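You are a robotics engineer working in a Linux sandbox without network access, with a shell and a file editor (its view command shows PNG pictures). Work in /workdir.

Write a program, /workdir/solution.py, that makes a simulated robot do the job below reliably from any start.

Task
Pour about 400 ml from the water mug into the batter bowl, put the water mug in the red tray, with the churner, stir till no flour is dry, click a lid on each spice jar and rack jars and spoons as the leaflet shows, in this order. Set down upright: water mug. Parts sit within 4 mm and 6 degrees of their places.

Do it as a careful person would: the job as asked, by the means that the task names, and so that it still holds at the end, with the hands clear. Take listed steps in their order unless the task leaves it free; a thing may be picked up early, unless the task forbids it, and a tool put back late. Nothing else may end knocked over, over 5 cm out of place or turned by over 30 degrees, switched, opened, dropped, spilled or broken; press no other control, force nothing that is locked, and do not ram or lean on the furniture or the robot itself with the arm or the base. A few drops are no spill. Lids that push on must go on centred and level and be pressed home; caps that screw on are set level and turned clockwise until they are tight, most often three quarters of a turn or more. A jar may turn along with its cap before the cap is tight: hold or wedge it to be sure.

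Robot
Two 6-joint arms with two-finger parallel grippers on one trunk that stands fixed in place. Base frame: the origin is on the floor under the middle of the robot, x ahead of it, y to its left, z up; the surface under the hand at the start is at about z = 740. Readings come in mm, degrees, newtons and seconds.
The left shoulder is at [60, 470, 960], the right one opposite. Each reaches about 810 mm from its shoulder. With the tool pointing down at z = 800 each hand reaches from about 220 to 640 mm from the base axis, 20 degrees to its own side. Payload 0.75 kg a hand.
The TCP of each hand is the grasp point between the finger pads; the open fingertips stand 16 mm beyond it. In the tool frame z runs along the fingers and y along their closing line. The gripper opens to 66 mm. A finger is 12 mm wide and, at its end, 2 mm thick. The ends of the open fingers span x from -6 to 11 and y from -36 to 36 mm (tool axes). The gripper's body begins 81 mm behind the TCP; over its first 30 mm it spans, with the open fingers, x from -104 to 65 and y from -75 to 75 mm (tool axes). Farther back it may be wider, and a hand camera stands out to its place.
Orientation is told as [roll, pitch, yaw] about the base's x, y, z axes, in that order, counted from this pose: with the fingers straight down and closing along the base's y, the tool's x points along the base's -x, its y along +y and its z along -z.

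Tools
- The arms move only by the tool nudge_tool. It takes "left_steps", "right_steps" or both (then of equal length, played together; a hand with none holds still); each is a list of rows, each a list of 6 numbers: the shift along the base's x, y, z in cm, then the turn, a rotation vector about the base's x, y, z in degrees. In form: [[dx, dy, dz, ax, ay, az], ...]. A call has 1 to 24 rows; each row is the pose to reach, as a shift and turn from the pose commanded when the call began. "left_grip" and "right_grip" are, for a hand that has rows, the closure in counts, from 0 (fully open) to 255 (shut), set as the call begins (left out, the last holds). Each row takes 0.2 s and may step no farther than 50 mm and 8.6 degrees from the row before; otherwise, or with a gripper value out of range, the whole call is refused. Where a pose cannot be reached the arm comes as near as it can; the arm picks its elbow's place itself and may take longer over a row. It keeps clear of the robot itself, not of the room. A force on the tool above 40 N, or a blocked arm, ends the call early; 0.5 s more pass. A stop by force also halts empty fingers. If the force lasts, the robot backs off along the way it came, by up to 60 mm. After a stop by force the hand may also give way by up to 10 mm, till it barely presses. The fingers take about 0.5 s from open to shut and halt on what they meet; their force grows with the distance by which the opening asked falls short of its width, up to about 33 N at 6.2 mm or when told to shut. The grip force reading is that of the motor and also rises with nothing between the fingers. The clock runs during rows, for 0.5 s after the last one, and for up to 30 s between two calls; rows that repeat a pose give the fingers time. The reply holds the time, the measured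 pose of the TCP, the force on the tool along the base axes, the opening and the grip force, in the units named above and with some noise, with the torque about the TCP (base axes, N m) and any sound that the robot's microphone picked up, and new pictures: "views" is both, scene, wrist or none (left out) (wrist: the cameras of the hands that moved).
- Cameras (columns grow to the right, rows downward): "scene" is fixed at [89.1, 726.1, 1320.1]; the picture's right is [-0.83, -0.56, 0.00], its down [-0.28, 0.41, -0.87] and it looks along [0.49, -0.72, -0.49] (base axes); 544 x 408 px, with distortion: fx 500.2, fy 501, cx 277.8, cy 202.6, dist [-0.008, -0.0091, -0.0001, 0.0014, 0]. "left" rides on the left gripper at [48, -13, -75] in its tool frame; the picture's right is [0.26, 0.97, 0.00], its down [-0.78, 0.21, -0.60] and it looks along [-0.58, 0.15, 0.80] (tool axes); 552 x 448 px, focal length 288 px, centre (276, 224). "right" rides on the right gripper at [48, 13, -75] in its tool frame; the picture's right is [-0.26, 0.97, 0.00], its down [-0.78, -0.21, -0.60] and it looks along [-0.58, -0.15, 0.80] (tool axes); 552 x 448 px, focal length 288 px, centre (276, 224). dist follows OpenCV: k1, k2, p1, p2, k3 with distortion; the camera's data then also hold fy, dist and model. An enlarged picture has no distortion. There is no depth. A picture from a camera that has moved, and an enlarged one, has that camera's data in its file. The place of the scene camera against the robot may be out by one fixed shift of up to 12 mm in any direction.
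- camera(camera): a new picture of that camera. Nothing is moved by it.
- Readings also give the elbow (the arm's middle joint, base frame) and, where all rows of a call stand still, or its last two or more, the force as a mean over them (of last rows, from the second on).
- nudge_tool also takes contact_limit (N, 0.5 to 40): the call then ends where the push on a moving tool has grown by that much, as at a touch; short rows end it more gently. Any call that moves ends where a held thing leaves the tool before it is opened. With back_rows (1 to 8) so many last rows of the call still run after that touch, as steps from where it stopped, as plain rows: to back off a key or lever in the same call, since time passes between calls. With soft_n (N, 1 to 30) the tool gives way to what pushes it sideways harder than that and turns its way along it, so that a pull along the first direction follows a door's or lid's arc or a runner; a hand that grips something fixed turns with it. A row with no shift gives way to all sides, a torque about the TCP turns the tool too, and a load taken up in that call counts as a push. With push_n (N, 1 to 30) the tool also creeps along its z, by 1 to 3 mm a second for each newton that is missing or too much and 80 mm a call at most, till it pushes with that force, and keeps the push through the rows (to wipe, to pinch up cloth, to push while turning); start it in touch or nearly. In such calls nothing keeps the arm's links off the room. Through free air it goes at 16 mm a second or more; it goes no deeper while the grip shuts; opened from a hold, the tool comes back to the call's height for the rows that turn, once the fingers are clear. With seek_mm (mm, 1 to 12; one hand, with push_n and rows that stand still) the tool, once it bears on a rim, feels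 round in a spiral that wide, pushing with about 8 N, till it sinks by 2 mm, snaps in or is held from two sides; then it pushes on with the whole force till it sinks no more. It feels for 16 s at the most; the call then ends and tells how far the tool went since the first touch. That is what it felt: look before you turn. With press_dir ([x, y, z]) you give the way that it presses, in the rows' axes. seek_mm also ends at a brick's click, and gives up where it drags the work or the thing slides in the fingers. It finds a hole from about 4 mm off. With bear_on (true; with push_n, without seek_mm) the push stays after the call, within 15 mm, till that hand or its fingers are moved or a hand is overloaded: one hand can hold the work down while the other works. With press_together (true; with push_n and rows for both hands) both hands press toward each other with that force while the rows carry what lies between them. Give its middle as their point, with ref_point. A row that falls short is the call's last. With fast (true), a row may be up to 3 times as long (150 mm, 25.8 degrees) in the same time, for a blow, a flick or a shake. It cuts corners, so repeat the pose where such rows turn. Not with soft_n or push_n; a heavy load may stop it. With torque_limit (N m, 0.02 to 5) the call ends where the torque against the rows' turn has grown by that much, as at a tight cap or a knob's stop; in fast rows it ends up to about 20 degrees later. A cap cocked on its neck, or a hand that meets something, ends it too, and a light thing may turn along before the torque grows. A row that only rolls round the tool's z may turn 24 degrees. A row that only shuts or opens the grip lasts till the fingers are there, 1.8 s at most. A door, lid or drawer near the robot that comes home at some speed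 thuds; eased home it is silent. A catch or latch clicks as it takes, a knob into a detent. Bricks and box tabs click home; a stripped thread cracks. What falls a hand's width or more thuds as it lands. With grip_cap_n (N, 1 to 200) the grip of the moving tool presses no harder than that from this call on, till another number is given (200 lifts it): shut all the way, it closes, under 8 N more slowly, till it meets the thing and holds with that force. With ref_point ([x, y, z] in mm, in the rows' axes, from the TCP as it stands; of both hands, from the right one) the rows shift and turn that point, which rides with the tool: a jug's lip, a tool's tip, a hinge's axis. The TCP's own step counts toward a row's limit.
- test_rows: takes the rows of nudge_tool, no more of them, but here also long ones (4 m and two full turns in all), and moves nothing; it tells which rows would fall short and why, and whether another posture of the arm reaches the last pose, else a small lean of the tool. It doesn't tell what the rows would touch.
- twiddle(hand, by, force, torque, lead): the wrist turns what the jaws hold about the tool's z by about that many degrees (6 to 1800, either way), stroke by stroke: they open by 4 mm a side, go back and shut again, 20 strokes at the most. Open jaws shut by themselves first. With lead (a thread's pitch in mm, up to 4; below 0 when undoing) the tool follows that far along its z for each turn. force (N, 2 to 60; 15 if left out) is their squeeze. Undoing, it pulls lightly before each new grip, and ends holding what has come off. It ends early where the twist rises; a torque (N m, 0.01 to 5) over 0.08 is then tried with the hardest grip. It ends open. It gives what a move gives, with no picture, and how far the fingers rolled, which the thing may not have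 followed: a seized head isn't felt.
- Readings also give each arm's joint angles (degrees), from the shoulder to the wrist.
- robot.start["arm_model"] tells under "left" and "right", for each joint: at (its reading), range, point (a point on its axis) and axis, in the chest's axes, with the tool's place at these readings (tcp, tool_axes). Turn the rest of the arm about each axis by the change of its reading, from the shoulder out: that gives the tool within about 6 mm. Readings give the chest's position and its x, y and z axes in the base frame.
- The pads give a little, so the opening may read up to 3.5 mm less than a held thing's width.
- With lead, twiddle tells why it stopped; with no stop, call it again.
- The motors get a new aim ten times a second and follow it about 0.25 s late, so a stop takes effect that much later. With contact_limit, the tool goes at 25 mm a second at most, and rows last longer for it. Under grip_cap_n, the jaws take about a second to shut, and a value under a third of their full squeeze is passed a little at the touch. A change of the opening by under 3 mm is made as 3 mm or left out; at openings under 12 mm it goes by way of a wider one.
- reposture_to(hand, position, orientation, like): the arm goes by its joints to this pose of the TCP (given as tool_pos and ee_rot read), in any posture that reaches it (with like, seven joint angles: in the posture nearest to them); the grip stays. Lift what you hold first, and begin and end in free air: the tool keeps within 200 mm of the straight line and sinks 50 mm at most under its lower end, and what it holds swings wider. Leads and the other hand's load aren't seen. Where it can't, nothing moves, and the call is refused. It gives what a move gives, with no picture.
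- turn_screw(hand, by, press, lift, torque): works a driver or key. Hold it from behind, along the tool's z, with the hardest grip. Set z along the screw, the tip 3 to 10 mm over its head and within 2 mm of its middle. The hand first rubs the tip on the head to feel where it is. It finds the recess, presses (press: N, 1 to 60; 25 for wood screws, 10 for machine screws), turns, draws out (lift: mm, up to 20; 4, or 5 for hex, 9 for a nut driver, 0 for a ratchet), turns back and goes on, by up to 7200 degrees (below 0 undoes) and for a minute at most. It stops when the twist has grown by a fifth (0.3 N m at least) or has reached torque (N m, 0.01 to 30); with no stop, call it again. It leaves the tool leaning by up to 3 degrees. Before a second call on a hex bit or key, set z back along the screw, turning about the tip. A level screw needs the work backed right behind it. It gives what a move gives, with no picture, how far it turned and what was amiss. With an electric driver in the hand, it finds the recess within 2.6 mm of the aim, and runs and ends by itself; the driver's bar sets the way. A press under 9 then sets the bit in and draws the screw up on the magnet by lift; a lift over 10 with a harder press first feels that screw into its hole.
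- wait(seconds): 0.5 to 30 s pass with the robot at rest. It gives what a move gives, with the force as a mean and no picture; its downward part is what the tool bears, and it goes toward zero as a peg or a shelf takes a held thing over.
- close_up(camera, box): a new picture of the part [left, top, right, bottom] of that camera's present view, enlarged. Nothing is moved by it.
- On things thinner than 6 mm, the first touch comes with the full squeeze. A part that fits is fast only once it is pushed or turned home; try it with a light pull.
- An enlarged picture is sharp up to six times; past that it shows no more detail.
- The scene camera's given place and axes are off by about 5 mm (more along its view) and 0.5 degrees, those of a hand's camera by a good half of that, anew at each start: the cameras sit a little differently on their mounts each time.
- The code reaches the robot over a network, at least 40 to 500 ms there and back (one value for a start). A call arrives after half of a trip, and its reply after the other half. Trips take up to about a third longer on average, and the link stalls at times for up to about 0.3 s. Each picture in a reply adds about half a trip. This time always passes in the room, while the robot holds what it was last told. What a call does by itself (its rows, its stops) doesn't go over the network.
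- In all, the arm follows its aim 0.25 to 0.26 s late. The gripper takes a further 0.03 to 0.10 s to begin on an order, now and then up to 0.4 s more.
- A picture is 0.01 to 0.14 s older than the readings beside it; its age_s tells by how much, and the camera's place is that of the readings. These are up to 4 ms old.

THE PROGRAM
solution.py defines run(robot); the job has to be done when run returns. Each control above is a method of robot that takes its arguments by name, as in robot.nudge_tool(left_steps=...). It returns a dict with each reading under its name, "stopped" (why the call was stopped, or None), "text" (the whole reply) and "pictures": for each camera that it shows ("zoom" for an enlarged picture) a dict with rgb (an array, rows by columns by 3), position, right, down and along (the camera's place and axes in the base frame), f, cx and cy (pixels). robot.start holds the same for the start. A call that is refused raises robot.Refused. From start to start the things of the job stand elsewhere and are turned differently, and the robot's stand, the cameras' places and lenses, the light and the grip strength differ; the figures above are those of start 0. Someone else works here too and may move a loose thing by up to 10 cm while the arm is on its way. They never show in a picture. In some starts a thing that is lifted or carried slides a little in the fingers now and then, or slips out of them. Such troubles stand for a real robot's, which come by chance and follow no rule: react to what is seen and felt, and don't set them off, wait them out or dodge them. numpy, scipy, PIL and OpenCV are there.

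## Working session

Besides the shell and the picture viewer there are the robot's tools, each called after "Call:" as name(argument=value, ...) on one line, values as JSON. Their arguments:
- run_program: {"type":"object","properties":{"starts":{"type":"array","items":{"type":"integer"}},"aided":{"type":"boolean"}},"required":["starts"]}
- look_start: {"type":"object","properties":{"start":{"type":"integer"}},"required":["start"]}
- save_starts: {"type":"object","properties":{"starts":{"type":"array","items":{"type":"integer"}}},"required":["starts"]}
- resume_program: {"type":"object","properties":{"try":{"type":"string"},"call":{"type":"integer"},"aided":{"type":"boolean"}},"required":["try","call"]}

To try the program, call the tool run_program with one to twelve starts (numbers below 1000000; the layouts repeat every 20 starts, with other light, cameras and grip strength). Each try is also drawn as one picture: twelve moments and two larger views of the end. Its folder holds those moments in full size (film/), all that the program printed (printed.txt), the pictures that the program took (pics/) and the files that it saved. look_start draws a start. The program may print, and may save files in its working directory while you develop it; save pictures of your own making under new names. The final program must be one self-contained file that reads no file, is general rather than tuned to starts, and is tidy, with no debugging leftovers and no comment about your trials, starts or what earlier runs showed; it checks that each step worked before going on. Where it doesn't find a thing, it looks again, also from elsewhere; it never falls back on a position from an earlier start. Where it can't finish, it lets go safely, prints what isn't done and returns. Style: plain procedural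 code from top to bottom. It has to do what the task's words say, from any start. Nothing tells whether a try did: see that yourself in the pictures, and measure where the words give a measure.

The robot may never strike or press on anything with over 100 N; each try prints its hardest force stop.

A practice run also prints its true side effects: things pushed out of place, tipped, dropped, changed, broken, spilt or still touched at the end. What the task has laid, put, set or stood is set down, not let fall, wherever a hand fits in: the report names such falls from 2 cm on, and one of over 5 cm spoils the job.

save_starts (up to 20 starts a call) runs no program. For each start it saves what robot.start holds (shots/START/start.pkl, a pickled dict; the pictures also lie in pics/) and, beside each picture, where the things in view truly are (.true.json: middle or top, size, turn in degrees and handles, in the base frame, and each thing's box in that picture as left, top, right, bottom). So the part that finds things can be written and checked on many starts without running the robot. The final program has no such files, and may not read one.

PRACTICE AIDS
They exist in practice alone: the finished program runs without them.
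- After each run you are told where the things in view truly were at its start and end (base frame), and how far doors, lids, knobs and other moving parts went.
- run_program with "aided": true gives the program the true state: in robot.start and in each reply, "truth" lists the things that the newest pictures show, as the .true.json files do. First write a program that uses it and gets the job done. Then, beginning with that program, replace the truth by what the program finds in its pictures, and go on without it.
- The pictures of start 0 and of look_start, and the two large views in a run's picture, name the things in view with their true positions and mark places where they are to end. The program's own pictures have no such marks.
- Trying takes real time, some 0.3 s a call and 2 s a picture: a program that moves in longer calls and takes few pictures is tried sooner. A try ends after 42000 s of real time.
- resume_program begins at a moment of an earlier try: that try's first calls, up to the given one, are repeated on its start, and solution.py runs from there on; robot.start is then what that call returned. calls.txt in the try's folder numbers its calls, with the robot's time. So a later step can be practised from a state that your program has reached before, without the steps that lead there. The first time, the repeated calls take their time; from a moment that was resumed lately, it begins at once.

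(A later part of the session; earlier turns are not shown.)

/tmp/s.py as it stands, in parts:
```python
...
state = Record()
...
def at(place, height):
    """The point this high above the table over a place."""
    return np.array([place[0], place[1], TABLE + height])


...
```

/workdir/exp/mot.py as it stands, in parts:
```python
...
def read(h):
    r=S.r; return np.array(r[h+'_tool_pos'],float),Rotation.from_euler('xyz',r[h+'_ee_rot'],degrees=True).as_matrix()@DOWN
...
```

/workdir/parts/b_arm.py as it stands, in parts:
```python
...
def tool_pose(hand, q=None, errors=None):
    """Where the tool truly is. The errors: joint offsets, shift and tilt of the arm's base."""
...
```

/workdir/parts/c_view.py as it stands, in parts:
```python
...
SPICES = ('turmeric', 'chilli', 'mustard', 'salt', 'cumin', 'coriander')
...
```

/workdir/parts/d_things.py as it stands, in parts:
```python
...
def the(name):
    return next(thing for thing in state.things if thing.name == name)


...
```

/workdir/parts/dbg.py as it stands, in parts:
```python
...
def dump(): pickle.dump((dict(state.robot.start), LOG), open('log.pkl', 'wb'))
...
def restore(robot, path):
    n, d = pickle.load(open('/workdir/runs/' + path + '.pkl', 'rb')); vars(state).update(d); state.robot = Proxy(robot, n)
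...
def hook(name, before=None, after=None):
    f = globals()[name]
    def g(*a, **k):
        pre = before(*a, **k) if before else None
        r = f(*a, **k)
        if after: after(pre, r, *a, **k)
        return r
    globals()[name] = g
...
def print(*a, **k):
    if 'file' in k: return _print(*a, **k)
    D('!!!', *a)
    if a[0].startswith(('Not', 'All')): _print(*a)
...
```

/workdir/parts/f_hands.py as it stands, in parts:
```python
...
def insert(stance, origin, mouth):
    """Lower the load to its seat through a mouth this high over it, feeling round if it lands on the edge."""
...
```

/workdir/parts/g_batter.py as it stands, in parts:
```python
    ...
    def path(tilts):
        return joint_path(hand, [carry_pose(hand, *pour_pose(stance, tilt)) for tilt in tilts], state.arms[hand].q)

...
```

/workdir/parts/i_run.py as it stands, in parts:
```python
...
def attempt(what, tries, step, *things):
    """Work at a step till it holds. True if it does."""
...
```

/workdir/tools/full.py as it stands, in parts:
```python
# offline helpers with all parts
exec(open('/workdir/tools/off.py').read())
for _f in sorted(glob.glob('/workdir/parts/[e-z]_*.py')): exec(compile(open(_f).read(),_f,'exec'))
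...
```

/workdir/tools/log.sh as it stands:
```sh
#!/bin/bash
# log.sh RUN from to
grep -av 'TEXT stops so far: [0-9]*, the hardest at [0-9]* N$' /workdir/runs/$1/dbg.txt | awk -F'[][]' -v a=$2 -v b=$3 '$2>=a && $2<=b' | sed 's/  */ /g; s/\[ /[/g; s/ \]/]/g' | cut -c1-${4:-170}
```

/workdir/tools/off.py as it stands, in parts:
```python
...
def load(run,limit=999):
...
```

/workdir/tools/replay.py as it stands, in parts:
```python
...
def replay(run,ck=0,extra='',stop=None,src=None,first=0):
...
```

```bash
cd /workdir; cat tools/tr.py; python tools/tr.py 023_start43 361 379; python tools/tr.py 023_start51 361 367;  python tools/tr.py 023_start40 425 433
```

```text
# tr.py RUN a b [first]: per call: hand, rows, commanded end, measured TCP, force, gap, joints
import sys,pickle,numpy as np
np.set_printoptions(precision=1,suppress=True,linewidth=200)
run,a,b=sys.argv[1],int(sys.argv[2]),int(sys.argv[3]); first=int(sys.argv[4]) if len(sys.argv)>4 else 0
st,log=pickle.load(open(f'/workdir/runs/{run}/log.pkl','rb'))
for i in range(a,b+1):
    n,k,r=log[i-1-first]
    if r is None or 'left_tool_pos' not in r: print(i,n); continue
    h='left' if 'left_steps' in k or k.get('hand')=='left' else 'right'; s=k.get(h+'_steps',[[0]*6])
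    print(i,h[0],len(s),np.array(s[-1])*[10,10,10,1,1,1],'->',np.array(r[h+'_tool_pos']),'F',np.array(r[h+'_wrist_force']).round(),'g',r[h+'_finger_gap'],np.delete(r[h+'_joint angles'],2),'P' if r.get('pictures') else '','STOP' if r['stopped'] else '')
361 r 5 [-44.    2.5 -26.6   0.2   0.    0.4] -> [553.9 -78.7 849. ] F [ 9.  9. -2.] g 30.8 [ 42.5  45.4  65.8 -19.9  41.8  52. ]  
362 r 5 [ 27.4   5.4 -56.2  -0.8   1.1  -0.5] -> [579.5 -72.9 807.7] F [-3. -4.  1.] g 30.8 [ 41.2  54.4  56.6 -18.8  41.7  50.6]  
363 r 1 [ 0.  0.  0.  0. -0. -0.] -> [579.6 -72.9 807.7] F [-3. -3.  1.] g 30.8 [ 41.2  54.4  56.6 -18.8  41.7  50.6] P 
364 r 5 [ 17.2   5.2 -29.3  -0.1  -0.1   0.1] -> [597.1 -62.4 789.6] F [-10.  -8.  10.] g 30.8 [ 40.8  60.7  48.1 -18.3  42.5  49.3]  
365 r 2 [ 0.5 -2.6 -4.3 -0.3  0.4 -0.1] -> [598.  -62.1 789.4] F [-6. -3. 10.] g 30.8 [ 40.8  60.8  47.9 -18.5  42.4  49.3]  
366 r 2 [-0.4 -3.  -5.3 -0.4  0.6 -0.2] -> [598.7 -62.1 789.3] F [-10.  -6.  12.] g 30.6 [ 40.8  61.2  47.2 -18.3  43.   48.6]  
367 r 2 [ -2.6  -3.1 -10.9   0.    0.7  -0.4] -> [599.8 -62.2 789.1] F [-0.  1. 17.] g 30.6 [ 40.7  61.2  47.3 -18.5  42.5  49.2]  
368 r 2 [-3.2 -4.3 -7.  -0.8  1.1 -0.4] -> [599.8 -62.4 789.1] F [ 6.  6. 19.] g 30.1 [ 40.7  61.1  47.6 -18.5  42.2  49.1]  
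369 r 2 [-2.  -2.8 -5.8 -0.5  0.8 -0.3] -> [599.7 -62.6 789. ] F [-5. -3. 19.] g 29.8 [ 40.7  61.1  47.5 -18.5  42.4  48.9]  
370 r 2 [-1.9 -2.6 -5.7 -0.4  0.7 -0.2] -> [599.8 -62.6 789. ] F [-4. -2. 21.] g 29.5 [ 40.6  61.3  46.9 -18.1  43.   48.5]  
371 r 2 [ 0.2  0.3 -3.9  0.3 -0.2  0.3] -> [600.  -62.5 788.9] F [-5. -1. 27.] g 30.1 [ 40.5  61.3  46.9 -17.7  42.8  48.3]  
372 r 2 [-0.9 -2.4 -4.2 -0.5  0.1 -0.2] -> [599.9 -62.2 788.6] F [ 2.  6. 33.] g 30.4 [ 40.7  61.1  47.6 -18.6  42.1  48.8]  
373 r 4 [ 0.  0.  0. -0.  0. -0.] -> [609.3 -80.2 786.2] F [-5. -5.  2.] g 15.4 [ 39.1  61.1  47.9 -18.9  42.7  50.1]  STOP
374 r 10 [-35.7 -40.5 -10.6   0.1   1.9   6.5] -> [ 572.8 -110.9  778.2] F [12.  8. -0.] g 15.1 [ 37.3  50.3  71.3 -15.   28.7  41.6]  
375 r 4 [ 0.  0. -0.  0. -0.  0.] -> [ 573.7 -111.   779.7] F [ 1. -0.  1.] g 22.3 [ 37.2  50.2  71.2 -15.2  28.6  41.5]  
376 r 7 [-39.7 -15.3  49.3  -0.3   1.5  -0.4] -> [ 532.  -132.   819.3] F [ 8.  5. -4.] g 31.3 [ 38.1  38.9  83.7 -14.2  30.4  42.4]  
377 r 1 [0 0 0 0 0 0] -> [ 531.1 -136.   816.5] F [2. 1. 0.] g 31.3 [ 37.9  38.9  84.2 -14.5  30.5  43. ]  
378 r 5 [ 7.1 30.6 41.9 -5.  10.   4.4] -> [ 537.8 -109.2  857.7] F [-8. -7.  1.] g 31.3 [38.3 44.9 60.8 -4.5 58.1 30.2]  
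379 r 1 [ 0.  0.  0. -0.  0.  0.] -> [ 537.8 -109.   857.8] F [-8. -6. -0.] g 31.3 [38.3 45.  60.7 -4.5 58.2 30.2] P 
361 r 1 [ 0.  0.  0.  0. -0.  0.] -> [586.7 -78.9 809.4] F [-9. -7.  1.] g 31.3 [36.7 56.8 49.3 -0.4 49.  41.5] P 
362 r 5 [ 11.2   9.  -30.2   0.2   0.2   0.4] -> [597.8 -70.1 778.6] F [-11.  -8.   2.] g 31.3 [36.7 64.6 39.8 -0.1 51.1 41.5]  
363 r 2 [ 2.8  1.4 17.1  1.  -1.3  0.1] -> [599.1 -70.5 779.6] F [ 4.  3. -4.] g 31.3 [36.5 64.7 39.3  0.4 51.3 40.6]  
364 r 4 [ 0.  0.  0. -0.  0.  0.] -> [601.  -71.6 781.8] F [10.  8.  1.] g 21.4 [36.3 64.5 39.5  0.4 51.  42.2]  
365 r 10 [-32.2 -31.5  -0.4   0.4  -0.    6.4] -> [597.7 -84.  782.2] F [-6. -4.  0.] g 0.0 [35.3 60.7 47.   1.7 47.  38.9]  STOP
366 r 4 [-0.  0.  0.  0. -0. -0.] -> [597.5 -84.4 782.2] F [-4. -3.  1.] g 31.0 [35.3 60.8 47.   1.6 47.2 38.9]  
367 r 7 [-17.6 -19.8  85.    0.9  -1.4  -0. ] -> [ 580.4 -101.6  857.4] F [11.  7. -2.] g 31.0 [34.9 47.4 58.6  1.7 47.8 38.3]  
425 r 1 [ 0. -0. -0.  0.  0. -0.] -> [ 631.5 -155.2  809.3] F [-8. -4.  1.] g 31.4 [ 31.5  52.2  61.1 -14.8  36.3  44.5] P 
426 r 5 [ 15.9   2.4 -30.3  -0.6   0.5  -0.2] -> [ 647.7 -151.7  780.5] F [-10.  -6.   2.] g 31.4 [ 31.1  59.1  53.1 -14.5  37.7  43.9]  
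427 r 2 [ 1.6  0.9  0.   0.3 -0.4  0.2] -> [ 648.6 -151.3  779.3] F [-10.  -4.   2.] g 31.4 [ 31.   59.5  52.6 -14.3  37.7  43.1]  
428 r 4 [ 0.  0.  0. -0.  0. -0.] -> [ 649.6 -151.8  779.6] F [-12.  -7.   3.] g 23.7 [ 30.9  59.5  52.4 -13.8  37.7  43.3]  
429 r 10 [-30.9 -24.7  14.6   0.4  -1.1   7.2] -> [ 619.3 -172.9  785.5] F [12.  8. -3.] g 21.5 [29.  49.8 71.4 -7.5 25.8 33. ]  
430 r 4 [ 0.  0.  0.  0. -0.  0.] -> [ 620.9 -178.9  787.3] F [ 7.  5. -2.] g 31.4 [28.5 49.3 72.  -7.7 25.7 31.1]  
431 r 7 [-34.8 -14.4  61.7   0.1  -0.2  -0.1] -> [ 587.3 -191.4  844.9] F [ 8.  4. -4.] g 31.4 [29.  37.1 83.1 -7.8 27.  31.4]  
432 r 4 [33.6 -1.8 18.3 -1.4  1.4  0.2] -> [ 618.5 -192.5  876.6] F [-8. -4. -0.] g 31.4 [27.4 39.7 71.2 -5.1 37.1 26.2]  
433 r 1 [-0.  0.  0.  0.  0. -0.] -> [ 618.6 -192.5  876.6] F [-9. -4.  0.] g 31.4 [27.4 39.7 71.2 -5.1 37.1 26.2] P 
```

```bash
cd /workdir; tools/log.sh 023_start44 455 540 170; echo; tools/log.sh 023_start46 535 565 170
```

```text
[464] lower 15.0 5.0 [-1.2 0.5 18.5 0.4 -0.1] -> [2.7 -0.5 13. -0.8 -0.9] [-5.8 -2.9 6.8]
[471] lower 15.0 5.0 [-0.5 0.7 19. -0.1 -0.3] -> [3.6 0.2 12.8 -0.8 0.2] [-3.2 -0.5 5.8]
[478] lower 15.0 5.0 [0.4 -0.6 19.9 -0.4 0.1] -> [4.4 -1.7 12.4 -1.1 -0.3] [-8. -3.6 5.5]
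[486] lower 15.0 5.0 [-0.6 -0.3 19.6 0. 0.4] -> [2.6 -0.5 10.1 -0.6 -0.3] [-6.5 -2.7 5.3]
[487] lower 2.0 -2 [2.6 -0.5 10.1 -0.6 -0.3] -> [5.4 -1.2 9.9 -1.6 0.] [7. 3.8 7.1]
[487] !!! While trying to rack the chilli jar: the chilli jar sticks in its hole.
[488] PUT chilli r tilt42 sw0 c0.0 r394
[497] lower 9 -0.5 [-0.8 0.3 13.6 0.2 -0.1] -> [2.7 -1.1 2.9 -0.6 -0.] [-4.3 -1.4 8.1]
[499] GRIP chilli r tilt42 sw0 c0.0 r396
[503] sight chilli match 0.00 shown 1.00 [0. 0. 0.] [0. 0. 0.] d 216.9
[506] sight chilli match 0.00 shown 1.00 [0. 0. 0.] [0. 0. 0.] d 277.0
[506] !!! While trying to rack the chilli jar: the chilli is not where it was.
[513] FIND 3 []
[513] GRIP chilli r tilt42 sw0 c0.0 r366
[516] sight chilli match 1.00 shown 1.00 [0.1 -0.2 -0.4] [0. -0. 0.] d 219.8
[516] seen chilli [382.1 -295.4] -3.8 TRUE [379.0, -293.0, 769.0] yaw -144.0 tilt 0 z [740.0, 798.0]
[520] sight chilli match 1.00 shown 1.00 [0.6 0.4 0.3] [0. 0. 0.] d 159.7
[525] gap 46.8 off [0.2 -0.3 -0.3] [-1.5 0. 2.8]
[527] sight chilli match 0.94 shown 0.53 [1.2 0.2 0.4] [-0. -0. 0.] d 126.2
[531] sight rack match 0.97 shown 0.36 [-0.3 0. -0.1] [0. -0. -0.2] d 216.8
[531] seen rack [620.2 -184.1] -94.0 TRUE [617.0, -180.0, 754.0] yaw -94.0 tilt 0 z [740.0, 768.0]
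[532] sight chilli match 0.38 shown 0.53 [0.3 0.6 -0.6] [-0. -2.6 0.] d 126.8
[532] PUT chilli r tilt42 sw8 c0.2 r692

[535] sight salt match 0.69 shown 0.53 [1. 0.7 0.2] [-0. 0. 0.] d 127.6
[538] sight rack match 1.00 shown 0.47 [-0.4 0.3 -0.2] [-0. -0. 0.1] d 264.3
[538] seen rack [627.8 -159.5] -79.8 TRUE [629.0, -159.0, 754.0] yaw -80.0 tilt 0 z [740.0, 768.0]
[539] sight salt match 0.67 shown 0.50 [-1.4 0.3 -0.6] [-0. -2.6 0.] d 127.9
[539] PUT salt r tilt42 sw0 c0.0 r669
[548] lower 15.0 5.0 [-0.7 0.1 16.3 0.1 0.] -> [4.3 1.3 13.1 -1.2 -0.] [1.3 2.4 9.]
[553] lower 15.0 5.0 [-0.1 -0.7 20.9 -0.1 0.2] -> [4.8 1.6 14.8 -1.1 -0.1] [-6.4 -4.7 4.1]
[562] lower 15.0 5.0 [0.3 -0.8 19.1 -0.1 0.] -> [2.9 -0.8 10. -0.7 -0.1] [-2.3 -2.5 6.3]
[563] lower 2.0 -2 [2.9 -0.8 10. -0.7 -0.1] -> [4. -0.9 9.3 -1. -0.1] [-0.3 -0.4 6.6]
[563] !!! While trying to rack the salt jar: the salt jar sticks in its hole.
[564] PUT salt r tilt42 sw0 c0.0 r423
```

```bash
cd /workdir; tools/log.sh 023_start44 410 458 170 | grep -v 'sight rack'; tools/log.sh 023_start44 533 545 170; python tools/tr.py 023_start44 452 466; echo; tools/log.sh 023_start48 470 503 170 | grep -v 'sight rack'
```

```text
[413] lower 15.0 5.0 [0.6 0.5 19.4 -0.2 0.1] -> [2.6 -0.6 11.5 -0.8 -0.2] [2.3 1. 4.4]
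[420] lower 15.0 5.0 [-0.2 0.3 18. 0.2 -0.2] -> [3.3 -0.2 12.7 -0.9 -0.3] [-5.5 -2. 5.6]
[428] lower 15.0 5.0 [-0.1 0.9 17.4 0.1 -0.] -> [1.1 -0.3 12.1 -0.7 -0.1] [-4.7 -2.4 7.3]
[437] lower 15.0 5.0 [0. 0.1 17.9 -0.1 0.2] -> [3.6 -0.2 11.8 -0.9 -0.] [-6.7 -2.8 3.6]
[444] lower 15.0 5.0 [-0.3 0.9 17.8 0. -0.2] -> [3.3 -3.9 10.6 -0.8 0.2] [-0.4 -1. 3.1]
[454] lower 15.0 5.0 [0.8 -0.8 20.3 -0.1 -0.2] -> [2.4 1. 13.7 -0.9 -0.3] [-1.3 -0.3 6.7]
[541] lower 15.0 5.0 [0. -0.4 19.2 0.1 0.4] -> [-0.4 0.4 5.8 0. 0.3] [-4.9 -2.8 2.9]
[544] lower 2.0 -2 [-0.4 0.4 5.8 0. 0.3] -> [1.7 -0.1 2.7 -0.3 0.3] [-5.1 -3.5 2.6]
452 r 2 [ 0.  -0.  -3.3 -0.  -0.  -0. ] -> [ 654.2 -128.9  825.8] F [-8. -4.  4.] g 46.4 [ 27.8  53.4  59.9  16.8  25.5 -22.5]  
453 r 2 [ 0.  -0.  -3.3 -0.  -0.  -0. ] -> [ 655.5 -128.6  825.5] F [-2. -1.  6.] g 46.4 [ 27.8  53.5  59.7  16.7  25.4 -22.4]  
454 r 2 [ 0.  -0.  -3.3 -0.  -0.  -0. ] -> [ 656.2 -128.6  825.3] F [-1. -0.  7.] g 46.4 [ 27.7  53.6  59.7  17.2  25.  -22.7]  
455 r 2 [ 3.6 -5.8 37.2  0.6 -1.4 -0.1] -> [ 652.1 -134.   828.3] F [10.  6. -6.] g 46.4 [ 27.5  52.4  61.1  16.1  26.1 -22.2]  
456 r 2 [  0.7  -0.  -17.3  -0.2   1.2  -0.2] -> [ 654.2 -133.8  829.7] F [-9. -4.  2.] g 46.4 [ 27.3  52.5  60.7  17.4  26.  -23.4]  
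457 r 2 [-1.6  4.2  1.6 -0.1 -0.1  0.3] -> [ 653.4 -132.5  829.9] F [-8. -3.  0.] g 46.4 [ 27.5  52.5  60.6  16.9  26.1 -22.7]  
458 r 2 [ 3.2 -4.1  1.5 -0.2 -0.2 -0.2] -> [ 657.1 -134.   834. ] F [-9. -4.  1.] g 46.4 [ 27.2  52.6  59.5  16.8  26.9 -22.8]  
459 r 2 [-3.6  1.8 -5.7 -0.3 -0.1  0.1] -> [ 655.8 -132.1  831.7] F [2. 1. 1.] g 46.4 [ 27.5  52.7  60.1  16.2  25.9 -22.5]  
460 r 2 [ 2.1 -0.8 21.6  1.1 -0.7 -0.3] -> [ 654.1 -133.5  830.4] F [ 9.  4. -6.] g 46.4 [ 27.5  52.5  60.2  15.5  26.7 -21.2]  
461 r 2 [ -1.5  -1.9 -26.9  -0.5   1.3  -0.2] -> [ 653.7 -133.   825.6] F [-5. -2.  2.] g 46.4 [ 27.4  53.   60.3  17.   26.3 -22.5]  
462 r 2 [ 0.   0.  -3.3 -0.  -0.  -0. ] -> [ 654.7 -133.1  825.3] F [-4. -2.  3.] g 46.4 [ 27.4  53.2  60.3  17.4  25.8 -22.7]  
463 r 2 [ 0.   0.  -3.3 -0.  -0.  -0. ] -> [ 656.  -133.2  824.9] F [-3. -1.  4.] g 46.4 [ 27.3  53.3  60.3  17.8  25.4 -23. ]  
464 r 2 [ 0.   0.  -3.3 -0.  -0.  -0. ] -> [ 656.8 -133.3  824.4] F [-6. -3.  7.] g 46.4 [ 27.2  53.4  60.2  18.   25.  -23. ]  
465 r 2 [ 7.8  0.  42.3  0.4 -2.5  0.7] -> [ 658.5 -133.6  831.7] F [ 1.  0. -5.] g 46.4 [ 27.2  53.2  58.9  16.   27.1 -22.7]  
466 r 2 [-1.3 -1.6 -2.7  0.7  0.7 -0.8] -> [ 659. -135.  834.] F [12.  6. -5.] g 46.4 [ 27.   53.   58.9  16.7  27.2 -22.4]  

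[476] lower 15.0 5.0 [-0.1 -0.6 18. 0.1 0.2] -> [2.5 -3.4 11.5 -0.6 0.] [-2.6 -1.7 5.8]
[481] lower 15.0 5.0 [0.5 0.1 20.4 -0.1 -0.1] -> [2.6 -0.7 11.9 -0.8 -0.1] [-3.4 -1.8 6.7]
[487] lower 15.0 5.0 [-0.2 0.3 17.9 0.1 -0.] -> [2.7 0.2 12.2 -0.7 0.1] [-1.1 -0.2 6.2]
[497] lower 15.0 5.0 [-0.6 0.7 17.7 0.1 -0.3] -> [2.5 -1.6 12.7 -0.7 0.5] [-2.3 -0.5 6.1]
[502] lower 15.0 5.0 [0.3 -0.6 19.9 0. 0.2] -> [2.8 0.1 10. -1. -0.1] [1.6 1.1 5.9]
[503] lower 2.0 -2 [2.8 0.1 10. -1. -0.1] -> [3.1 0.1 10.5 -1. -0.1] [-9.4 -4.5 4.4]
[503] !!! While trying to rack the chilli jar: the chilli jar sticks in its hole.
```

```bash
cd /workdir; tools/log.sh 023_start44 375 413 170 | grep -v 'sight rack'; echo; tools/log.sh 023_start48 425 470 170 | grep -v 'sight rack'; echo;  tools/log.sh 023_start57 395 480 170 | grep -v 'sight rack'
```

```text
[376] lower 15.0 5.0 [0.4 -0.7 17.8 -0.1 0.] -> [-0.3 0. 5.7 -0.1 -0.1] [1.6 1.5 1.3]
[379] lower 2.0 -2 [-0.3 0. 5.7 -0.1 -0.1] -> [1.4 -0.5 1.4 -0.4 -0.] [-5.1 -4.2 2.]
[383] sight turmeric match 0.93 shown 1.00 [-0.4 0.1 -0.2] [-0. -0. 0.] d 218.0
[383] seen turmeric [669.2 -68.3] 34.1 TRUE [665.0, -63.0, 783.0] yaw -109.0 tilt 0 z [754.0, 812.0]
[383] ===== rack the chilli jar sim 643.4 cpu 49.8
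[383] GRIP chilli r tilt42 sw0 c0.0 r393
[386] sight chilli match 1.00 shown 1.00 [0.3 0.1 -0.3] [0. -0. -0.] d 219.8
[386] seen chilli [408. -285.] 11.7 TRUE [405.0, -282.0, 769.0] yaw -146.0 tilt 0 z [740.0, 798.0]
[390] sight chilli match 0.93 shown 1.00 [0.1 0.4 0.3] [0. 0. 0.] d 159.6
[392] gap 46.8 off [1.2 -0.2 -1.2] [-1.8 -0.6 2.8]
[394] sight chilli match 0.75 shown 0.53 [1.9 -0.2 0.8] [-0. -0. -0.] d 125.7
[397] seen rack [620.1 -184.2] -93.9 TRUE [617.0, -180.0, 754.0] yaw -94.0 tilt 0 z [740.0, 768.0]
[398] sight chilli match 0.60 shown 0.50 [0. -0.1 -0.] [0. -0.1 -0.] d 126.3
[398] PUT chilli r tilt42 sw7 c0.2 r691
[406] lower 15.0 5.0 [-0.4 0.2 19. 0.1 -0.1] -> [3. -0.1 12.2 -0.6 -0.1] [0.2 0.8 4.5]
[413] lower 15.0 5.0 [0.6 0.5 19.4 -0.2 0.1] -> [2.6 -0.6 11.5 -0.8 -0.2] [2.3 1. 4.4]

[427] lower 15.0 5.0 [0.2 -0. 19.9 -0.2 -0.2] -> [2.3 -0.3 13.2 -0.8 0.2] [-2.2 -1.2 5.4]
[436] lower 15.0 5.0 [-0.3 0.3 15.5 0.3 -0.] -> [3.1 -0.5 10.7 -0.7 0.1] [-4.3 -1. 5.6]
[444] lower 15.0 5.0 [0. -0. 18.5 -0.1 0.] -> [4.9 0. 11.6 -1.2 -0.2] [10.3 4.5 8.6]
[453] lower 15.0 5.0 [-0. 0.4 18.1 0.1 -0.2] -> [2.7 -1. 12. -0.7 0.1] [-4.7 -1.4 6.3]
[461] lower 15.0 5.0 [-0.5 0.3 17. 0.1 0.2] -> [4.2 0.9 11.2 -1.2 0.] [3.7 1.8 8.5]
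[468] lower 15.0 5.0 [-0.6 0.1 17.8 0.1 0.] -> [3.3 -0.7 11.1 -0.8 -0.1] [5.5 2.1 7.]

[399] lower 15.0 5.0 [-0.1 -0.5 18.9 0.2 0.1] -> [2.3 -1.5 12.3 -0.7 0.2] [-4.2 -2.5 7.4]
[406] lower 15.0 5.0 [0.3 0.6 18.5 0. -0.3] -> [2.1 -0.8 12.3 -0.7 -0.2] [-5.3 -0.7 5.8]
[414] lower 15.0 5.0 [0.1 -0.9 19.7 -0.1 0.1] -> [2.7 -0.8 12.7 -0.8 -0.4] [-4. -1.9 6.7]
[423] lower 15.0 5.0 [-0.3 -0.5 17.9 0.1 0.2] -> [3.4 0.4 12.9 -0.8 -0.] [-1.3 -0.5 5.4]
[430] lower 15.0 5.0 [0.2 -0.1 20.4 -0.1 -0.2] -> [3.5 -0.1 11.8 -1. 0.1] [0. 0.8 5.1]
[436] lower 15.0 5.0 [0.6 0.3 19.9 -0.1 0.] -> [2.9 -2.3 12.2 -0.9 0.1] [-1.3 -1. 4.4]
[444] lower 15.0 5.0 [-0.6 0.7 17.7 0.2 0.1] -> [4.7 -3.5 12.2 -0.8 0.1] [-4.7 -3.3 4.6]
[451] lower 15.0 5.0 [-0.1 0.3 19.9 0. 0.1] -> [3.9 -0.7 12.5 -1.3 -0.] [-3. -0.9 7.3]
[458] lower 15.0 5.0 [-0.1 0.5 19.2 0. 0.1] -> [5.2 0.7 11.9 -1.1 -0.1] [1.5 0.8 6.]
[468] lower 15.0 5.0 [-0.8 -0.7 17.8 0.2 -0.2] -> [2.8 0.6 11.2 -0.7 0.4] [-3.9 -1.6 8.4]
[475] lower 15.0 5.0 [-0.6 0.2 19.4 0. -0.] -> [3.9 -1.3 10.3 -0.9 -0.] [-6.7 -2.4 3.6]
[476] lower 2.0 -2 [3.9 -1.3 10.3 -0.9 -0.] -> [5. -1.2 9.4 -1.1 0.1] [3.1 1.7 6.6]
[476] !!! While trying to rack the mustard jar: the mustard jar sticks in its hole.
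[477] PUT mustard r tilt42 sw0 c0.0 r369
```

```bash
cd /workdir; cat > /tmp/j.py <<'E'
import pickle,re,sys,glob,numpy as np
for run in sys.argv[1:]:
    st,log=pickle.load(open(f'/workdir/runs/{run}/log.pkl','rb'))
    L=open(f'/workdir/runs/{run}/dbg.txt').read().split('\n')
    for i,l in enumerate(L):
        m=re.match(r'\[(\d+)\] PUT (\w+) r tilt(\d+) sw(-?\d+) c\S+ r(\d+)',l)
        if m and not m[2].startswith(('lid','spoon')) and 'lower 15.0' in L[i+1] and int(m[1])<1000:
            n=int(m[1]); k=0
            while 'lower 15.0' in L[i+1+k]: k+=1
            g=max(j for j in range(i) if 'GRIP' in L[j]); n0=int(re.match(r'\[(\d+)',L[g])[1])
            tl=[]
            for c in range(n0,n+1):
                r=log[c-1][2]
                if r and r.get('pictures'):
                    t=[t for t in r.get('truth',[]) if m[2] in t['name']]
                    if t and t[0]['foot_top_z'][0]>745: tl.append(t[0].get('tilt'))
            sg=[re.findall(r'match (\S+).*?(\[.*?\]) (\[.*?\])',x)[0] for x in L[g:i] if 'sight '+m[2] in x and 'match' in x][2:]
            off=[x.split('off')[1].split(']')[0] for x in L[g:i] if ' gap ' in x]
            if int(m[3])>=28 or k>1: print(run[-2:],n,m[2][:4],'t',m[3],'sw',m[4],'r',m[5],'tries',k,'true tilt',tl,'off',off[0],' '.join('%s%s%s'%(a,b,c.split()[1] if c.split()[0]!='[' else c.split()[2]) for a,b,c in sg[-2:]))
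E
python /tmp/j.py 023_start4{0,1,2,4,5,6,7,8,9} 023_start5{1,7}
```

```text
40 445 turm t 49 sw 0 r 741 tries 1 true tilt [14] off  [ 1.1 -0.1 -0.7 
40 478 chil t 42 sw 8 r 715 tries 1 true tilt [0, 15, 15] off  [ 1.8  0.  -1.  0.67[ 2.6 -0.   0.7]-0. 0.60[-0.7  0.3 -0.1]-0.2
40 511 must t 35 sw 16 r 692 tries 1 true tilt [0, 15, 15] off  [-0.3 -0.1 -1.4 0.82[ 0.5 -0.7  0.3]-0. 0.82[-0.3 -0.1  0.1]-0.2
40 542 salt t 28 sw 0 r 682 tries 1 true tilt [0, 14, 14] off  [ 2.1 -0.2  0.  1.00[ 1.6 -0.4  0.1]-0. 0.65[ 1.   0.1 -0.1]-0.4
41 300 turm t 35 sw 0 r 697 tries 1 true tilt [0, 0, 0] off  [-1.6 -0.   0.1 0.88[ 1.3 -0.1 -0.1]0. 0.69[-0.7 -0.3 -0.6]0.
41 333 chil t 28 sw 8 r 666 tries 1 true tilt [0, 1, 1] off  [ 1.1  0.1 -0.3 0.94[ 1.6  0.  -0.2]0. 0.65[ 0.6 -0.2  0.4]-0.3
42 431 turm t 49 sw 0 r 728 tries 6 true tilt [28] off  [ 1.  -0.1 -1.  
42 507 chil t 42 sw 16 r 706 tries 1 true tilt [1, 14, 14] off  [ 1.5 -0.3 -0.3 1.00[ 0.6 -0.   0.4]-0. 0.60[ 0.6  0.5 -0.5]-3.
42 541 must t 42 sw 31 r 691 tries 1 true tilt [0, 14, 14] off  [-0.6  0.2  0.5 0.87[0.1 0.2 0.2]-0. 0.47[ 3.6  1.8 -0.4]-1.9
42 572 salt t 28 sw 0 r 665 tries 3 true tilt [0, 14, 14] off  [ 1.7  0.1 -0.8 0.88[2.1 0.5 0.6]-0. 0.71[ 0.7 -0.1 -0. ]-0.4
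42 623 cumi t 35 sw 15 r 642 tries 1 true tilt [0, 13, 13] off  [-0.9 -0.   0.9 0.25[ 0.3  0.5 -0.1]0. 0.56[ 1.2  0.7 -0.1]0.
44 366 turm t 49 sw 0 r 728 tries 1 true tilt [14] off  [-0.  -0.2  0.3 
44 398 chil t 42 sw 7 r 691 tries 11 true tilt [0, 14, 14] off  [ 1.2 -0.2 -1.2 0.75[ 1.9 -0.2  0.8]-0. 0.60[ 0.  -0.1 -0. ]-0.1
44 532 chil t 42 sw 8 r 692 tries 1 true tilt [1, 28, 28] off  [ 0.2 -0.3 -0.3 0.94[1.2 0.2 0.4]-0. 0.38[ 0.3  0.6 -0.6]-2.6
44 563 must t 20 sw 8 r 658 tries 2 true tilt [0, 0, 0] off  [ 1.8 -0.3 -1.2 0.82[ 1.5 -0.6  0.1]-0. 0.53[-0.1  0.2  0.8]-2.3
44 601 salt t 28 sw 0 r 676 tries 1 true tilt [0, 14, 14] off  [ 1.   0.3 -1.7 0.88[ 2.1 -0.6 -0. ]0. 0.94[-0.8  0.  -0.3]0.3
45 308 turm t 49 sw 0 r 719 tries 7 true tilt [28] off  [-0.3 -0.  -0.6 
45 373 chil t 35 sw 8 r 687 tries 1 true tilt [1, 1, 1] off  [ 0.3 -0.   0.4 1.00[1.7 0.  0.2]-0. 0.53[ 0.2 -0.4  0.1]-0.3
45 410 must t 28 sw 15 r 658 tries 1 true tilt [0, 14, 14] off  [-0.7  0.2 -0.3 0.76[ 0.4 -0.9  0.4]-0. 0.71[-0.9 -0.   0.2]0.5
45 438 salt t 28 sw 0 r 663 tries 1 true tilt [0, 14, 14] off  [ 1.6  0.2 -1.  0.94[ 1.8 -0.6  0.1]0. 0.94[-0.  0.  0.]-0.2
46 427 turm t 49 sw 0 r 729 tries 2 true tilt [14] off  [-0.2  0.4 -0.  
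46 468 chil t 42 sw 15 r 703 tries 2 true tilt [14] off  [-0.1  0.  -1.1 
46 509 must t 28 sw 16 r 682 tries 1 true tilt [0, 14, 14] off  [-0.5 -0.3  0.7 0.82[ 0.9 -0.  -0.2]0. 0.88[ 0.7  0.2 -0.4]-0.5
46 539 salt t 42 sw 0 r 669 tries 3 true tilt [0, 28, 28] off  [0.5 0.1 0.7 0.69[1.  0.7 0.2]0. 0.67[-1.4  0.3 -0.6]-2.6
46 591 salt t 42 sw 0 r 669 tries 2 true tilt [0, 27, 27] off  [-0.3  0.1 -0.1 0.69[-0.8  1.4 -0.2]0. 0.64[-0.4  0.  -0.2]-2.2
46 661 cori t 42 sw 16 r 617 tries 1 true tilt [0, 28, 28] off  [ 0.5 -0.1  0.6 0.65[ 1.2 -0.1  1. ]-0. 0.67[-0.7  0.3 -0.7]-2.9
47 323 turm t 49 sw 0 r 727 tries 1 true tilt [28] off  [-1.8  0.5  0.7 
47 354 chil t 35 sw 7 r 693 tries 1 true tilt [0, 14, 14] off  [ 1.7 -0.  -0.9 0.81[ 1.6 -0.1 -0.2]0. 0.88[-0.7 -0.1 -0.2]0.2
47 386 must t 28 sw 15 r 664 tries 4 true tilt [0, 14, 14] off  [-0.3  0.2 -0.3 0.71[ 0.  -1.2  0.2]-0. 0.82[-0.2  0.1 -0.4]-0.4
47 435 salt t 28 sw 0 r 671 tries 3 true tilt [0, 14, 14] off  [ 1.4  0.1 -0.1 0.71[ 0.4 -0.3  0.1]-0. 0.88[-0.5 -0.4 -0.2]0.6
48 358 turm t 49 sw 0 r 728 tries 4 true tilt [28] off  [ 0.3  0.1 -0.7 
48 415 chil t 35 sw 7 r 693 tries 11 true tilt [1, 0, 0] off  [-1.6  0.   0.7 1.00[ 0.9 -0.1 -0. ]0. 0.59[ 0.7  0.1 -0.4]-0.7
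48 536 chil t 35 sw 8 r 693 tries 2 true tilt [0, 0, 0] off  [-1.6  0.2 -0.8 0.94[ 1.7 -0.   0.2]0. 0.71[0.9 0.2 0.2]-0.9
48 574 must t 42 sw 16 r 663 tries 3 true tilt [0, 13, 13] off  [-1.7 -0.2 -0.1 0.27[-2.7 -0.8 -0.1]-0. 0.81[-2.3  0.5 -1.3]-2.3
48 620 salt t 28 sw 0 r 673 tries 1 true tilt [0, 14, 14] off  [ 1.1 -0.1  0.2 1.00[ 1.7 -0.3  0.7]-0. 0.82[ 0.1 -0.2 -0.1]-0.2
48 651 cumi t 20 sw 7 r 635 tries 4 true tilt [1, 0, 0] off  [ 0.9 -0.1 -0.9 0.88[ 0.  -0.5  0.2]-0. 0.69[0.3 0.1 0.4]-0.
49 327 turm t 49 sw 0 r 731 tries 4 true tilt [29] off  [1.6 0.5 0.7 
49 381 chil t 49 sw 24 r 697 tries 1 true tilt [28] off  [-0.8  0.1 -1.  
49 418 must t 42 sw 15 r 670 tries 1 true tilt [0, 28, 28] off  [ 0.8 -0.1  0.3 0.44[2.  0.2 0.2]-0. 0.62[ 0.9 -0.6  1.1]-0.5
49 451 salt t 28 sw 0 r 672 tries 1 true tilt [0, 0, 0] off  [ 0.8  0.2 -0.3 0.94[ 1.3  0.5 -0. ]-0. 0.50[-0.1 -0.6 -0.4]-0.2
49 511 cori t 10 sw 16 r 608 tries 2 true tilt [0, 0, 0] off  [ 1.1 -0.1 -0.1 1.00[ 1.  -0.7 -0.1]0. 0.71[1.2 0.7 0.2]-0.9
51 427 turm t 49 sw 0 r 730 tries 1 true tilt [14] off  [-0.1  0.  -0.3 
51 461 chil t 42 sw 7 r 695 tries 1 true tilt [1, 14, 14] off  [ 0.4  0.2 -0.1 0.88[1.  0.4 0.3]-0. 0.44[2.4 0.2 1.5]-3.8
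51 493 must t 28 sw 15 r 666 tries 1 true tilt [0, 14, 14] off  [-1.4 -0.  -1.2 0.94[-0.2 -0.8 -0.1]0. 0.76[ 1.3 -0.1 -0.3]-0.5
51 525 salt t 28 sw 0 r 676 tries 1 true tilt [0, 14, 14] off  [ 1.8 -0.  -1.4 0.88[ 2.5 -0.5  1.1]-0. 0.71[-0.5  0.  -0.3]-0.1
57 321 turm t 49 sw 0 r 729 tries 1 true tilt [14] off  [-0.6  0.3 -0.1 
57 351 chil t 35 sw 7 r 693 tries 2 true tilt [0, 14, 14] off  [1.3 0.1 0.8 1.00[ 1.6 -0.8 -0.7]0. 0.94[ 0.  -0.   0.4]0.1
57 391 must t 42 sw 8 r 660 tries 11 true tilt [0, 28, 28] off  [ 0.4 -0.   0.  0.75[ 0.4 -1.1 -0. ]0. 0.31[5.9 1.  1.9]-7.6
57 511 must t 42 sw 7 r 660 tries 11 true tilt [0, 28, 28] off  [ 2.1  0.1 -1.  0.82[ 3.2 -0.8  0.8]-0. 0.25[3.4 0.6 0.8]-6.4
57 638 must t 42 sw 8 r 660 tries 1 true tilt [0, 28] off  [ 1.1  0.3 -0.7 0.82[ 2.7 -1.   0.8]-0.
57 668 salt t 28 sw 0 r 676 tries 1 true tilt [0, 13, 13] off  [ 1.9  0.2 -1.3 0.75[ 1.7 -0.9  0.3]-0. 1.00[ 0.7 -0.1  0.5]-0.4
57 698 cumi t 35 sw 0 r 636 tries 3 true tilt [0, 14, 14] off  [ 0.7 -0.2  0.9 0.38[ 0.9 -2.2  0.1]0. 0.75[ 0.3 -1.   0.2]0.3
```

```bash
cd /workdir
cp -r parts old7; cp solution.py old7/solution_023.py; cat tools/replay.py; cat tools/off.py
```

```text
# replay(run, ck, extra='', stop=None): runs a try's solution.py (+extra source defining main) from a checkpoint on its logged replies
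import pickle,sys,os,cv2,numpy as np
class End(BaseException): pass
def replay(run,ck=0,extra='',stop=None,src=None,first=0):
    st,log=pickle.load(open(f'/workdir/runs/{run}/log.pkl','rb')); os.makedirs('/tmp/replay',exist_ok=True); os.chdir('/tmp/replay')
    G={'__name__':'sol'}; src=src or f'/workdir/runs/{run}/solution.py'; exec(compile(open(src).read()+extra,src,'exec'),G)
    G['DBG']=open('/tmp/replay/dbg.txt','w',buffering=1); G['dump']=lambda:None
    class R:
        start=st; Refused=type('Refused',(Exception,),{}); i=ck-first
        def __getattr__(s,name):
            def g(**k):
                G['last_args']=k
                if s.i>=len(log) or (stop and G['state'].robot.n>=stop) or log[s.i][0]!=name: raise End()
                s.i+=1
                if log[s.i-1][2] is None: raise s.Refused('x')
                r=dict(log[s.i-1][2])
                if r.get('pictures'): r['pictures']={c:dict(p,rgb=cv2.imdecode(p['rgb'],1)) for c,p in r['pictures'].items()}
                return r
            return g
    try: G['main'](R())
    except End as e:
        tb=e.__traceback__; G['frames']={}
        while tb: G['frames'][tb.tb_frame.f_code.co_name]=tb.tb_frame.f_locals; tb=tb.tb_next
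    os.chdir('/workdir'); return G
# offline helpers: exec this, then load(run)
import pickle,json,sys,glob,time
for _f in sorted(glob.glob('/workdir/parts/[a-c]_*.py'))+sorted(glob.glob('/workdir/parts/d_*.py')): exec(compile(open(_f).read(),_f,'exec'))
np.set_printoptions(precision=2, suppress=True, linewidth=200)
def dec(p): return dict(p,rgb=cv2.imdecode(p['rgb'],1)) if p['rgb'].ndim<3 else p
class Fake:
    def __init__(s,st): s.start=st
    def reposture_to(s,**k): return s.start
def load(run,limit=999):
    st,log=pickle.load(open(f'/workdir/runs/{run}/log.pkl','rb')); start_arms(Fake(st)); state.views=[]; state.things=[]; state.table_colour={}
    truth={}
    for t in st.get('truth',[]): truth[(t['name'],tuple(t.get('centre',t.get('top'))))]=t
    for n,k,r in log:
        if 'left_tool_pos' in r: take_readings(r)
        for t in r.get('truth',[]): truth[(t['name'],tuple(t.get('centre',t.get('top'))))]=t
        if n=='camera' and k['camera']!='scene' and len(state.views)<limit: state.views.append(make_view(k['camera'],dec(r['pictures'][k['camera']])))
    state.log=log
    return list(truth.values())
def show(v,items=(),up=1,mask=False):
    im=np.clip(v.rgb,0,255); im=255*(im/255)**.8
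    if mask: im=im+(1-v.free)[...,None]*[0,0,90]
    im=cv2.resize(np.clip(im,0,255).astype(np.uint8)[...,::-1],None,fx=up,fy=up,interpolation=cv2.INTER_CUBIC)
    for u,col,r in items:
        for x in u:
            if np.abs(x).max()<5000: cv2.circle(im,(int((x[0]*up-.5)*8),int((x[1]*up-.5)*8)),int(r*8),col,-1,cv2.LINE_AA,3)
    return im
def sheet(ims,cols,name='view/a.png',s=1):
    H=max(i.shape[0] for i in ims); W=max(i.shape[1] for i in ims); o=np.zeros((-(-len(ims)//cols)*H,cols*W,3),np.uint8)
    for k,i in enumerate(ims): o[k//cols*H:k//cols*H+i.shape[0],k%cols*W:k%cols*W+i.shape[1]]=i
    cv2.imwrite('/workdir/'+name,cv2.resize(o,None,fx=s,fy=s,interpolation=cv2.INTER_AREA))
def ck(path):
    n,d=pickle.load(open('/workdir/runs/'+path+'.pkl','rb')); vars(state).update(d); return n
def logviews(run,calls=None,first=0):
    st,log=pickle.load(open(f'/workdir/runs/{run}/log.pkl','rb')); V={}
    for i,(n,k,r) in enumerate(log):
        if 'left_tool_pos' in r: take_readings(r)
        if calls is None or first+i+1 in calls:
            for h,p in (r.get('pictures') or {}).items():
                if h in SIDE: V[first+i+1]=make_view(h,dec(p))
    return V
def over(v,t,f=None,**k):
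    it=[(project(v,to_world(t,np.concatenate([p[1] for p in outline(t,to_local(t,v.place))]))),(255,0,0),1)]
    return show(v,it+([(f.edges,(0,0,255),1)] if f else []),**k)
```

```bash
cd /workdir; cat > /tmp/rp.py <<'E'
import sys,glob,pickle; sys.path.insert(0,'/workdir/tools')
from replay import *
OUT=[]
extra='''
REC=[]
_pu=check_load
def check_load(hand,spread=None):
    arm=state.arms[hand]
    if spread and spread[1]==4: state.g0=arm.grasp
    _pu(hand,spread)
    if spread and spread[1]==4: state.g1=arm.grasp
def pre(s,o,m):
    arm=state.arms[s.hand]; t=arm.load
    if t.kind!='capped': return
    T=state.robot.truth; j=[x for x in T if t.name in x['name']]; r=[x for x in T if 'rack' in x['name']]
    if not j or not r: return
    p,a=tool_pose(s.hand); off=np.array(r[0]['centre'])-at(the('rack').origin,14); E=[]
    for g in (state.g0,state.g1,arm.grasp):
        c=p+a@(g.origin+g.axes@[0,0,29]); E.append((np.array(j[0]['centre'])-off-c)@(a@g.axes))
    REC.append((state.robot.n,t.name,np.degrees(np.arccos(-s.hold.axes[2,2])),E,j[0].get('tilt'),np.degrees(np.arccos((a@state.g0.axes)[2,2]))))
hook('insert',pre)
def main(robot):
    restore(robot,CK)
    for jar in [the(name) for name in SPICES]: attempt('rack the %s jar' % jar.name, 5, rack_jar, jar)
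'''
for s in sys.argv[1:]:
    run='023_start'+s
    n=[int(l[1:l.index(']')]) for l in open(f'/workdir/runs/{run}/dbg.txt') if '===== rack the turm' in l][0]
    G=replay(run,n,extra+'\nCK="%s/ck_%d"\n'%(run,n),src='/workdir/old7/solution_023.py')
    pickle.dump(G['REC'],open('/tmp/rec_%s.pkl'%s,'wb'))
E
(python /tmp/rp.py 40 41 42 44 45 46 & python /tmp/rp.py 47 48 49 51 57; wait) 2>&1 | tail; python - <<'E'
import pickle,glob,numpy as np
np.set_printoptions(precision=1,suppress=True,linewidth=200)
R=[(f[-6:-4],)+r for f in sorted(glob.glob('/tmp/rec_*.pkl')) for r in pickle.load(open(f,'rb'))]
for lo,hi in ((0,15),(15,30),(30,38),(38,45),(45,60)):
    X=np.array([r[4] for r in R if lo<=r[3]<hi])
    print(lo,hi,len(X))
    for k,n in enumerate(('nominal','fit1','fit2')): print('    ',n,X[:,k].mean(0),X[:,k].std(0))
for r in R:
    if r[3]>30: print(r[0],r[1],r[2][:4],round(r[3]),*r[4],r[5],'%.1f'%r[6])
E
```

```text
0 15 8
     nominal [0.5 0.3 0.4] [0.9 0.6 0.4]
     fit1 [-0.1  0.6  0.3] [0.6 0.7 0.3]
     fit2 [-0.6  0.7  0.3] [0.8 0.5 0.3]
15 30 28
     nominal [-0.   0.2  0.4] [1.  0.4 0.6]
     fit1 [-1.1  0.5  0.3] [1.  0.5 0.5]
     fit2 [-1.4  0.7  0.3] [1.  0.5 0.5]
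30 38 9
     nominal [-0.6 -0.1  0.5] [1.  0.5 0.5]
     fit1 [-1.6  0.1  0.5] [1.  0.4 0.4]
     fit2 [-1.5  0.3  0.5] [1.1 0.3 0.5]
38 45 15
     nominal [-0.9  0.3 -0. ] [0.8 0.6 0.9]
     fit1 [-1.9  0.4 -0.4] [1.4 0.5 0.9]
     fit2 [-1.3  0.3 -0.3] [1.9 0.6 0.6]
45 60 11
     nominal [-0.4  0.2 -0.2] [1.3 0.6 1.1]
     fit1 [-0.4  0.2 -0.2] [1.3 0.6 1.1]
     fit2 [-0.4  0.2 -0.2] [1.3 0.6 1.1]
40 445 turm 49 [-1.9  0.2 -0.5] [-1.9  0.2 -0.5] [-1.9  0.2 -0.5] 14 14.2
40 478 chil 42 [-0.4 -0.4  0.1] [-3.  -0.4 -0.6] [-3.  -0.4 -0.6] 15 14.6
40 511 must 35 [-0.8 -0.4  0.6] [-1.3  0.3  0.3] [-0.8  0.4  0.2] 15 14.6
41 300 turm 35 [-0.5  0.   0.3] [-1.8  0.1  0.4] [-1.1  0.4  1. ] 0 0.3
42 431 turm 49 [0.3 1.5 0.1] [0.3 1.5 0.1] [0.3 1.5 0.1] 28 28.1
42 507 chil 42 [0.6 0.7 0.4] [ 0.1  0.8 -0. ] [ 0.1  0.8 -0. ] 14 14.2
42 541 must 42 [ 1.3  0.9 -0.5] [ 1.2  0.7 -0.7] [ 1.2  0.7 -0.7] 14 13.9
42 623 cumi 35 [0.5 0.7 0.2] [0.5 0.7 0.2] [0.5 0.7 0.2] 13 13.5
44 366 turm 49 [-2.1 -0.6 -1.2] [-2.1 -0.6 -1.2] [-2.1 -0.6 -1.2] 14 14.1
44 398 chil 42 [-0.5  0.3  1.3] [-2.4  0.5  0.5] [-2.4  0.5  0.5] 14 14.1
44 532 chil 42 [-1.5  0.1  0.7] [-2.8 -0.1  0.2] [-2.8 -0.1  0.2] 28 28.1
45 308 turm 49 [ 0.6  0.7 -0.3] [ 0.6  0.7 -0.3] [ 0.6  0.7 -0.3] 28 28.6
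45 373 chil 35 [ 1.1 -0.2  0.8] [-0.6 -0.2  0.6] [-0.6 -0.2  0.6] 1 0.8
46 427 turm 49 [ 0.4  0.2 -0.7] [ 0.4  0.2 -0.7] [ 0.4  0.2 -0.7] 14 13.8
46 468 chil 42 [-0.7  0.9  1.1] [-0.7  0.9  1.1] [-0.7  0.9  1.1] 14 14.2
46 539 salt 42 [-0.9  0.6 -1. ] [-1.9 -0.1 -1.1] [ 0.8 -0.5 -0.5] 28 27.8
46 591 salt 42 [-1.5  0.8 -0.7] [-0.7 -0.6 -0.5] [ 0.8 -0.6 -0.4] 27 27.2
46 661 cori 42 [-1.6  0.8 -0.4] [-2.8  0.9 -1.4] [-0.7  0.5 -0.6] 28 27.9
47 323 turm 49 [-0.5  0.4 -1.3] [-0.5  0.4 -1.3] [-0.5  0.4 -1.3] 28 28.1
47 354 chil 35 [-0.2 -0.2  0.3] [-1.8 -0.1  0.5] [-1.2 -0.   0.7] 14 14.2
48 358 turm 49 [ 0.5  0.5 -0.4] [ 0.5  0.5 -0.4] [ 0.5  0.5 -0.4] 28 28.4
48 415 chil 35 [-2.4  0.6  1. ] [-3.3  0.7  1. ] [-3.3  0.7  1. ] 0 0.1
48 536 chil 35 [-0.7  0.2  1.2] [-2.4  0.2  1.1] [-2.8 -0.   0.9] 0 0.2
48 574 must 42 [-1.1  0.2 -1.9] [-1.1  0.2 -1.9] [ 2.2 -0.3 -0.7] 13 13.2
49 327 turm 49 [ 2.3 -0.1  3.1] [ 2.3 -0.1  3.1] [ 2.3 -0.1  3.1] 29 28.8
49 381 chil 49 [-1. -0. -0.] [-1. -0. -0.] [-1. -0. -0.] 28 27.6
49 418 must 42 [-1.3  1.   0.9] [-1.3  1.   0.9] [-2.   1.6 -0.2] 28 28.1
51 427 turm 49 [-1.7  0.1 -0.8] [-1.7  0.1 -0.8] [-1.7  0.1 -0.8] 14 13.8
51 461 chil 42 [-1.3  0.5 -0.5] [-2.4  0.1 -0.9] [-2.4  0.1 -0.9] 14 14.5
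57 321 turm 49 [-1.1 -0.9 -0.2] [-1.1 -0.9 -0.2] [-1.1 -0.9 -0.2] 14 13.7
57 351 chil 35 [-0.5 -0.6  0.1] [-2.1  0.2  0.9] [-2.2  0.2  0.5] 14 14.0
57 391 must 42 [-1.9 -0.7  0.1] [-2.3  0.4  0.1] [-2.3  0.4  0.1] 28 27.9
57 511 must 42 [-0.6 -0.5  0.8] [-3.8  0.3 -0. ] [-3.8  0.3 -0. ] 28 27.8
57 638 must 42 [-1.3 -0.2 -0.8] [-4.   0.8 -1.5] [-4.   0.8 -1.5] 28 28.0
57 698 cumi 35 [-1.6 -0.8 -0.4] [-1.6 -0.8 -0.4] [-2.1  0.3 -0.6] 14 13.9
```

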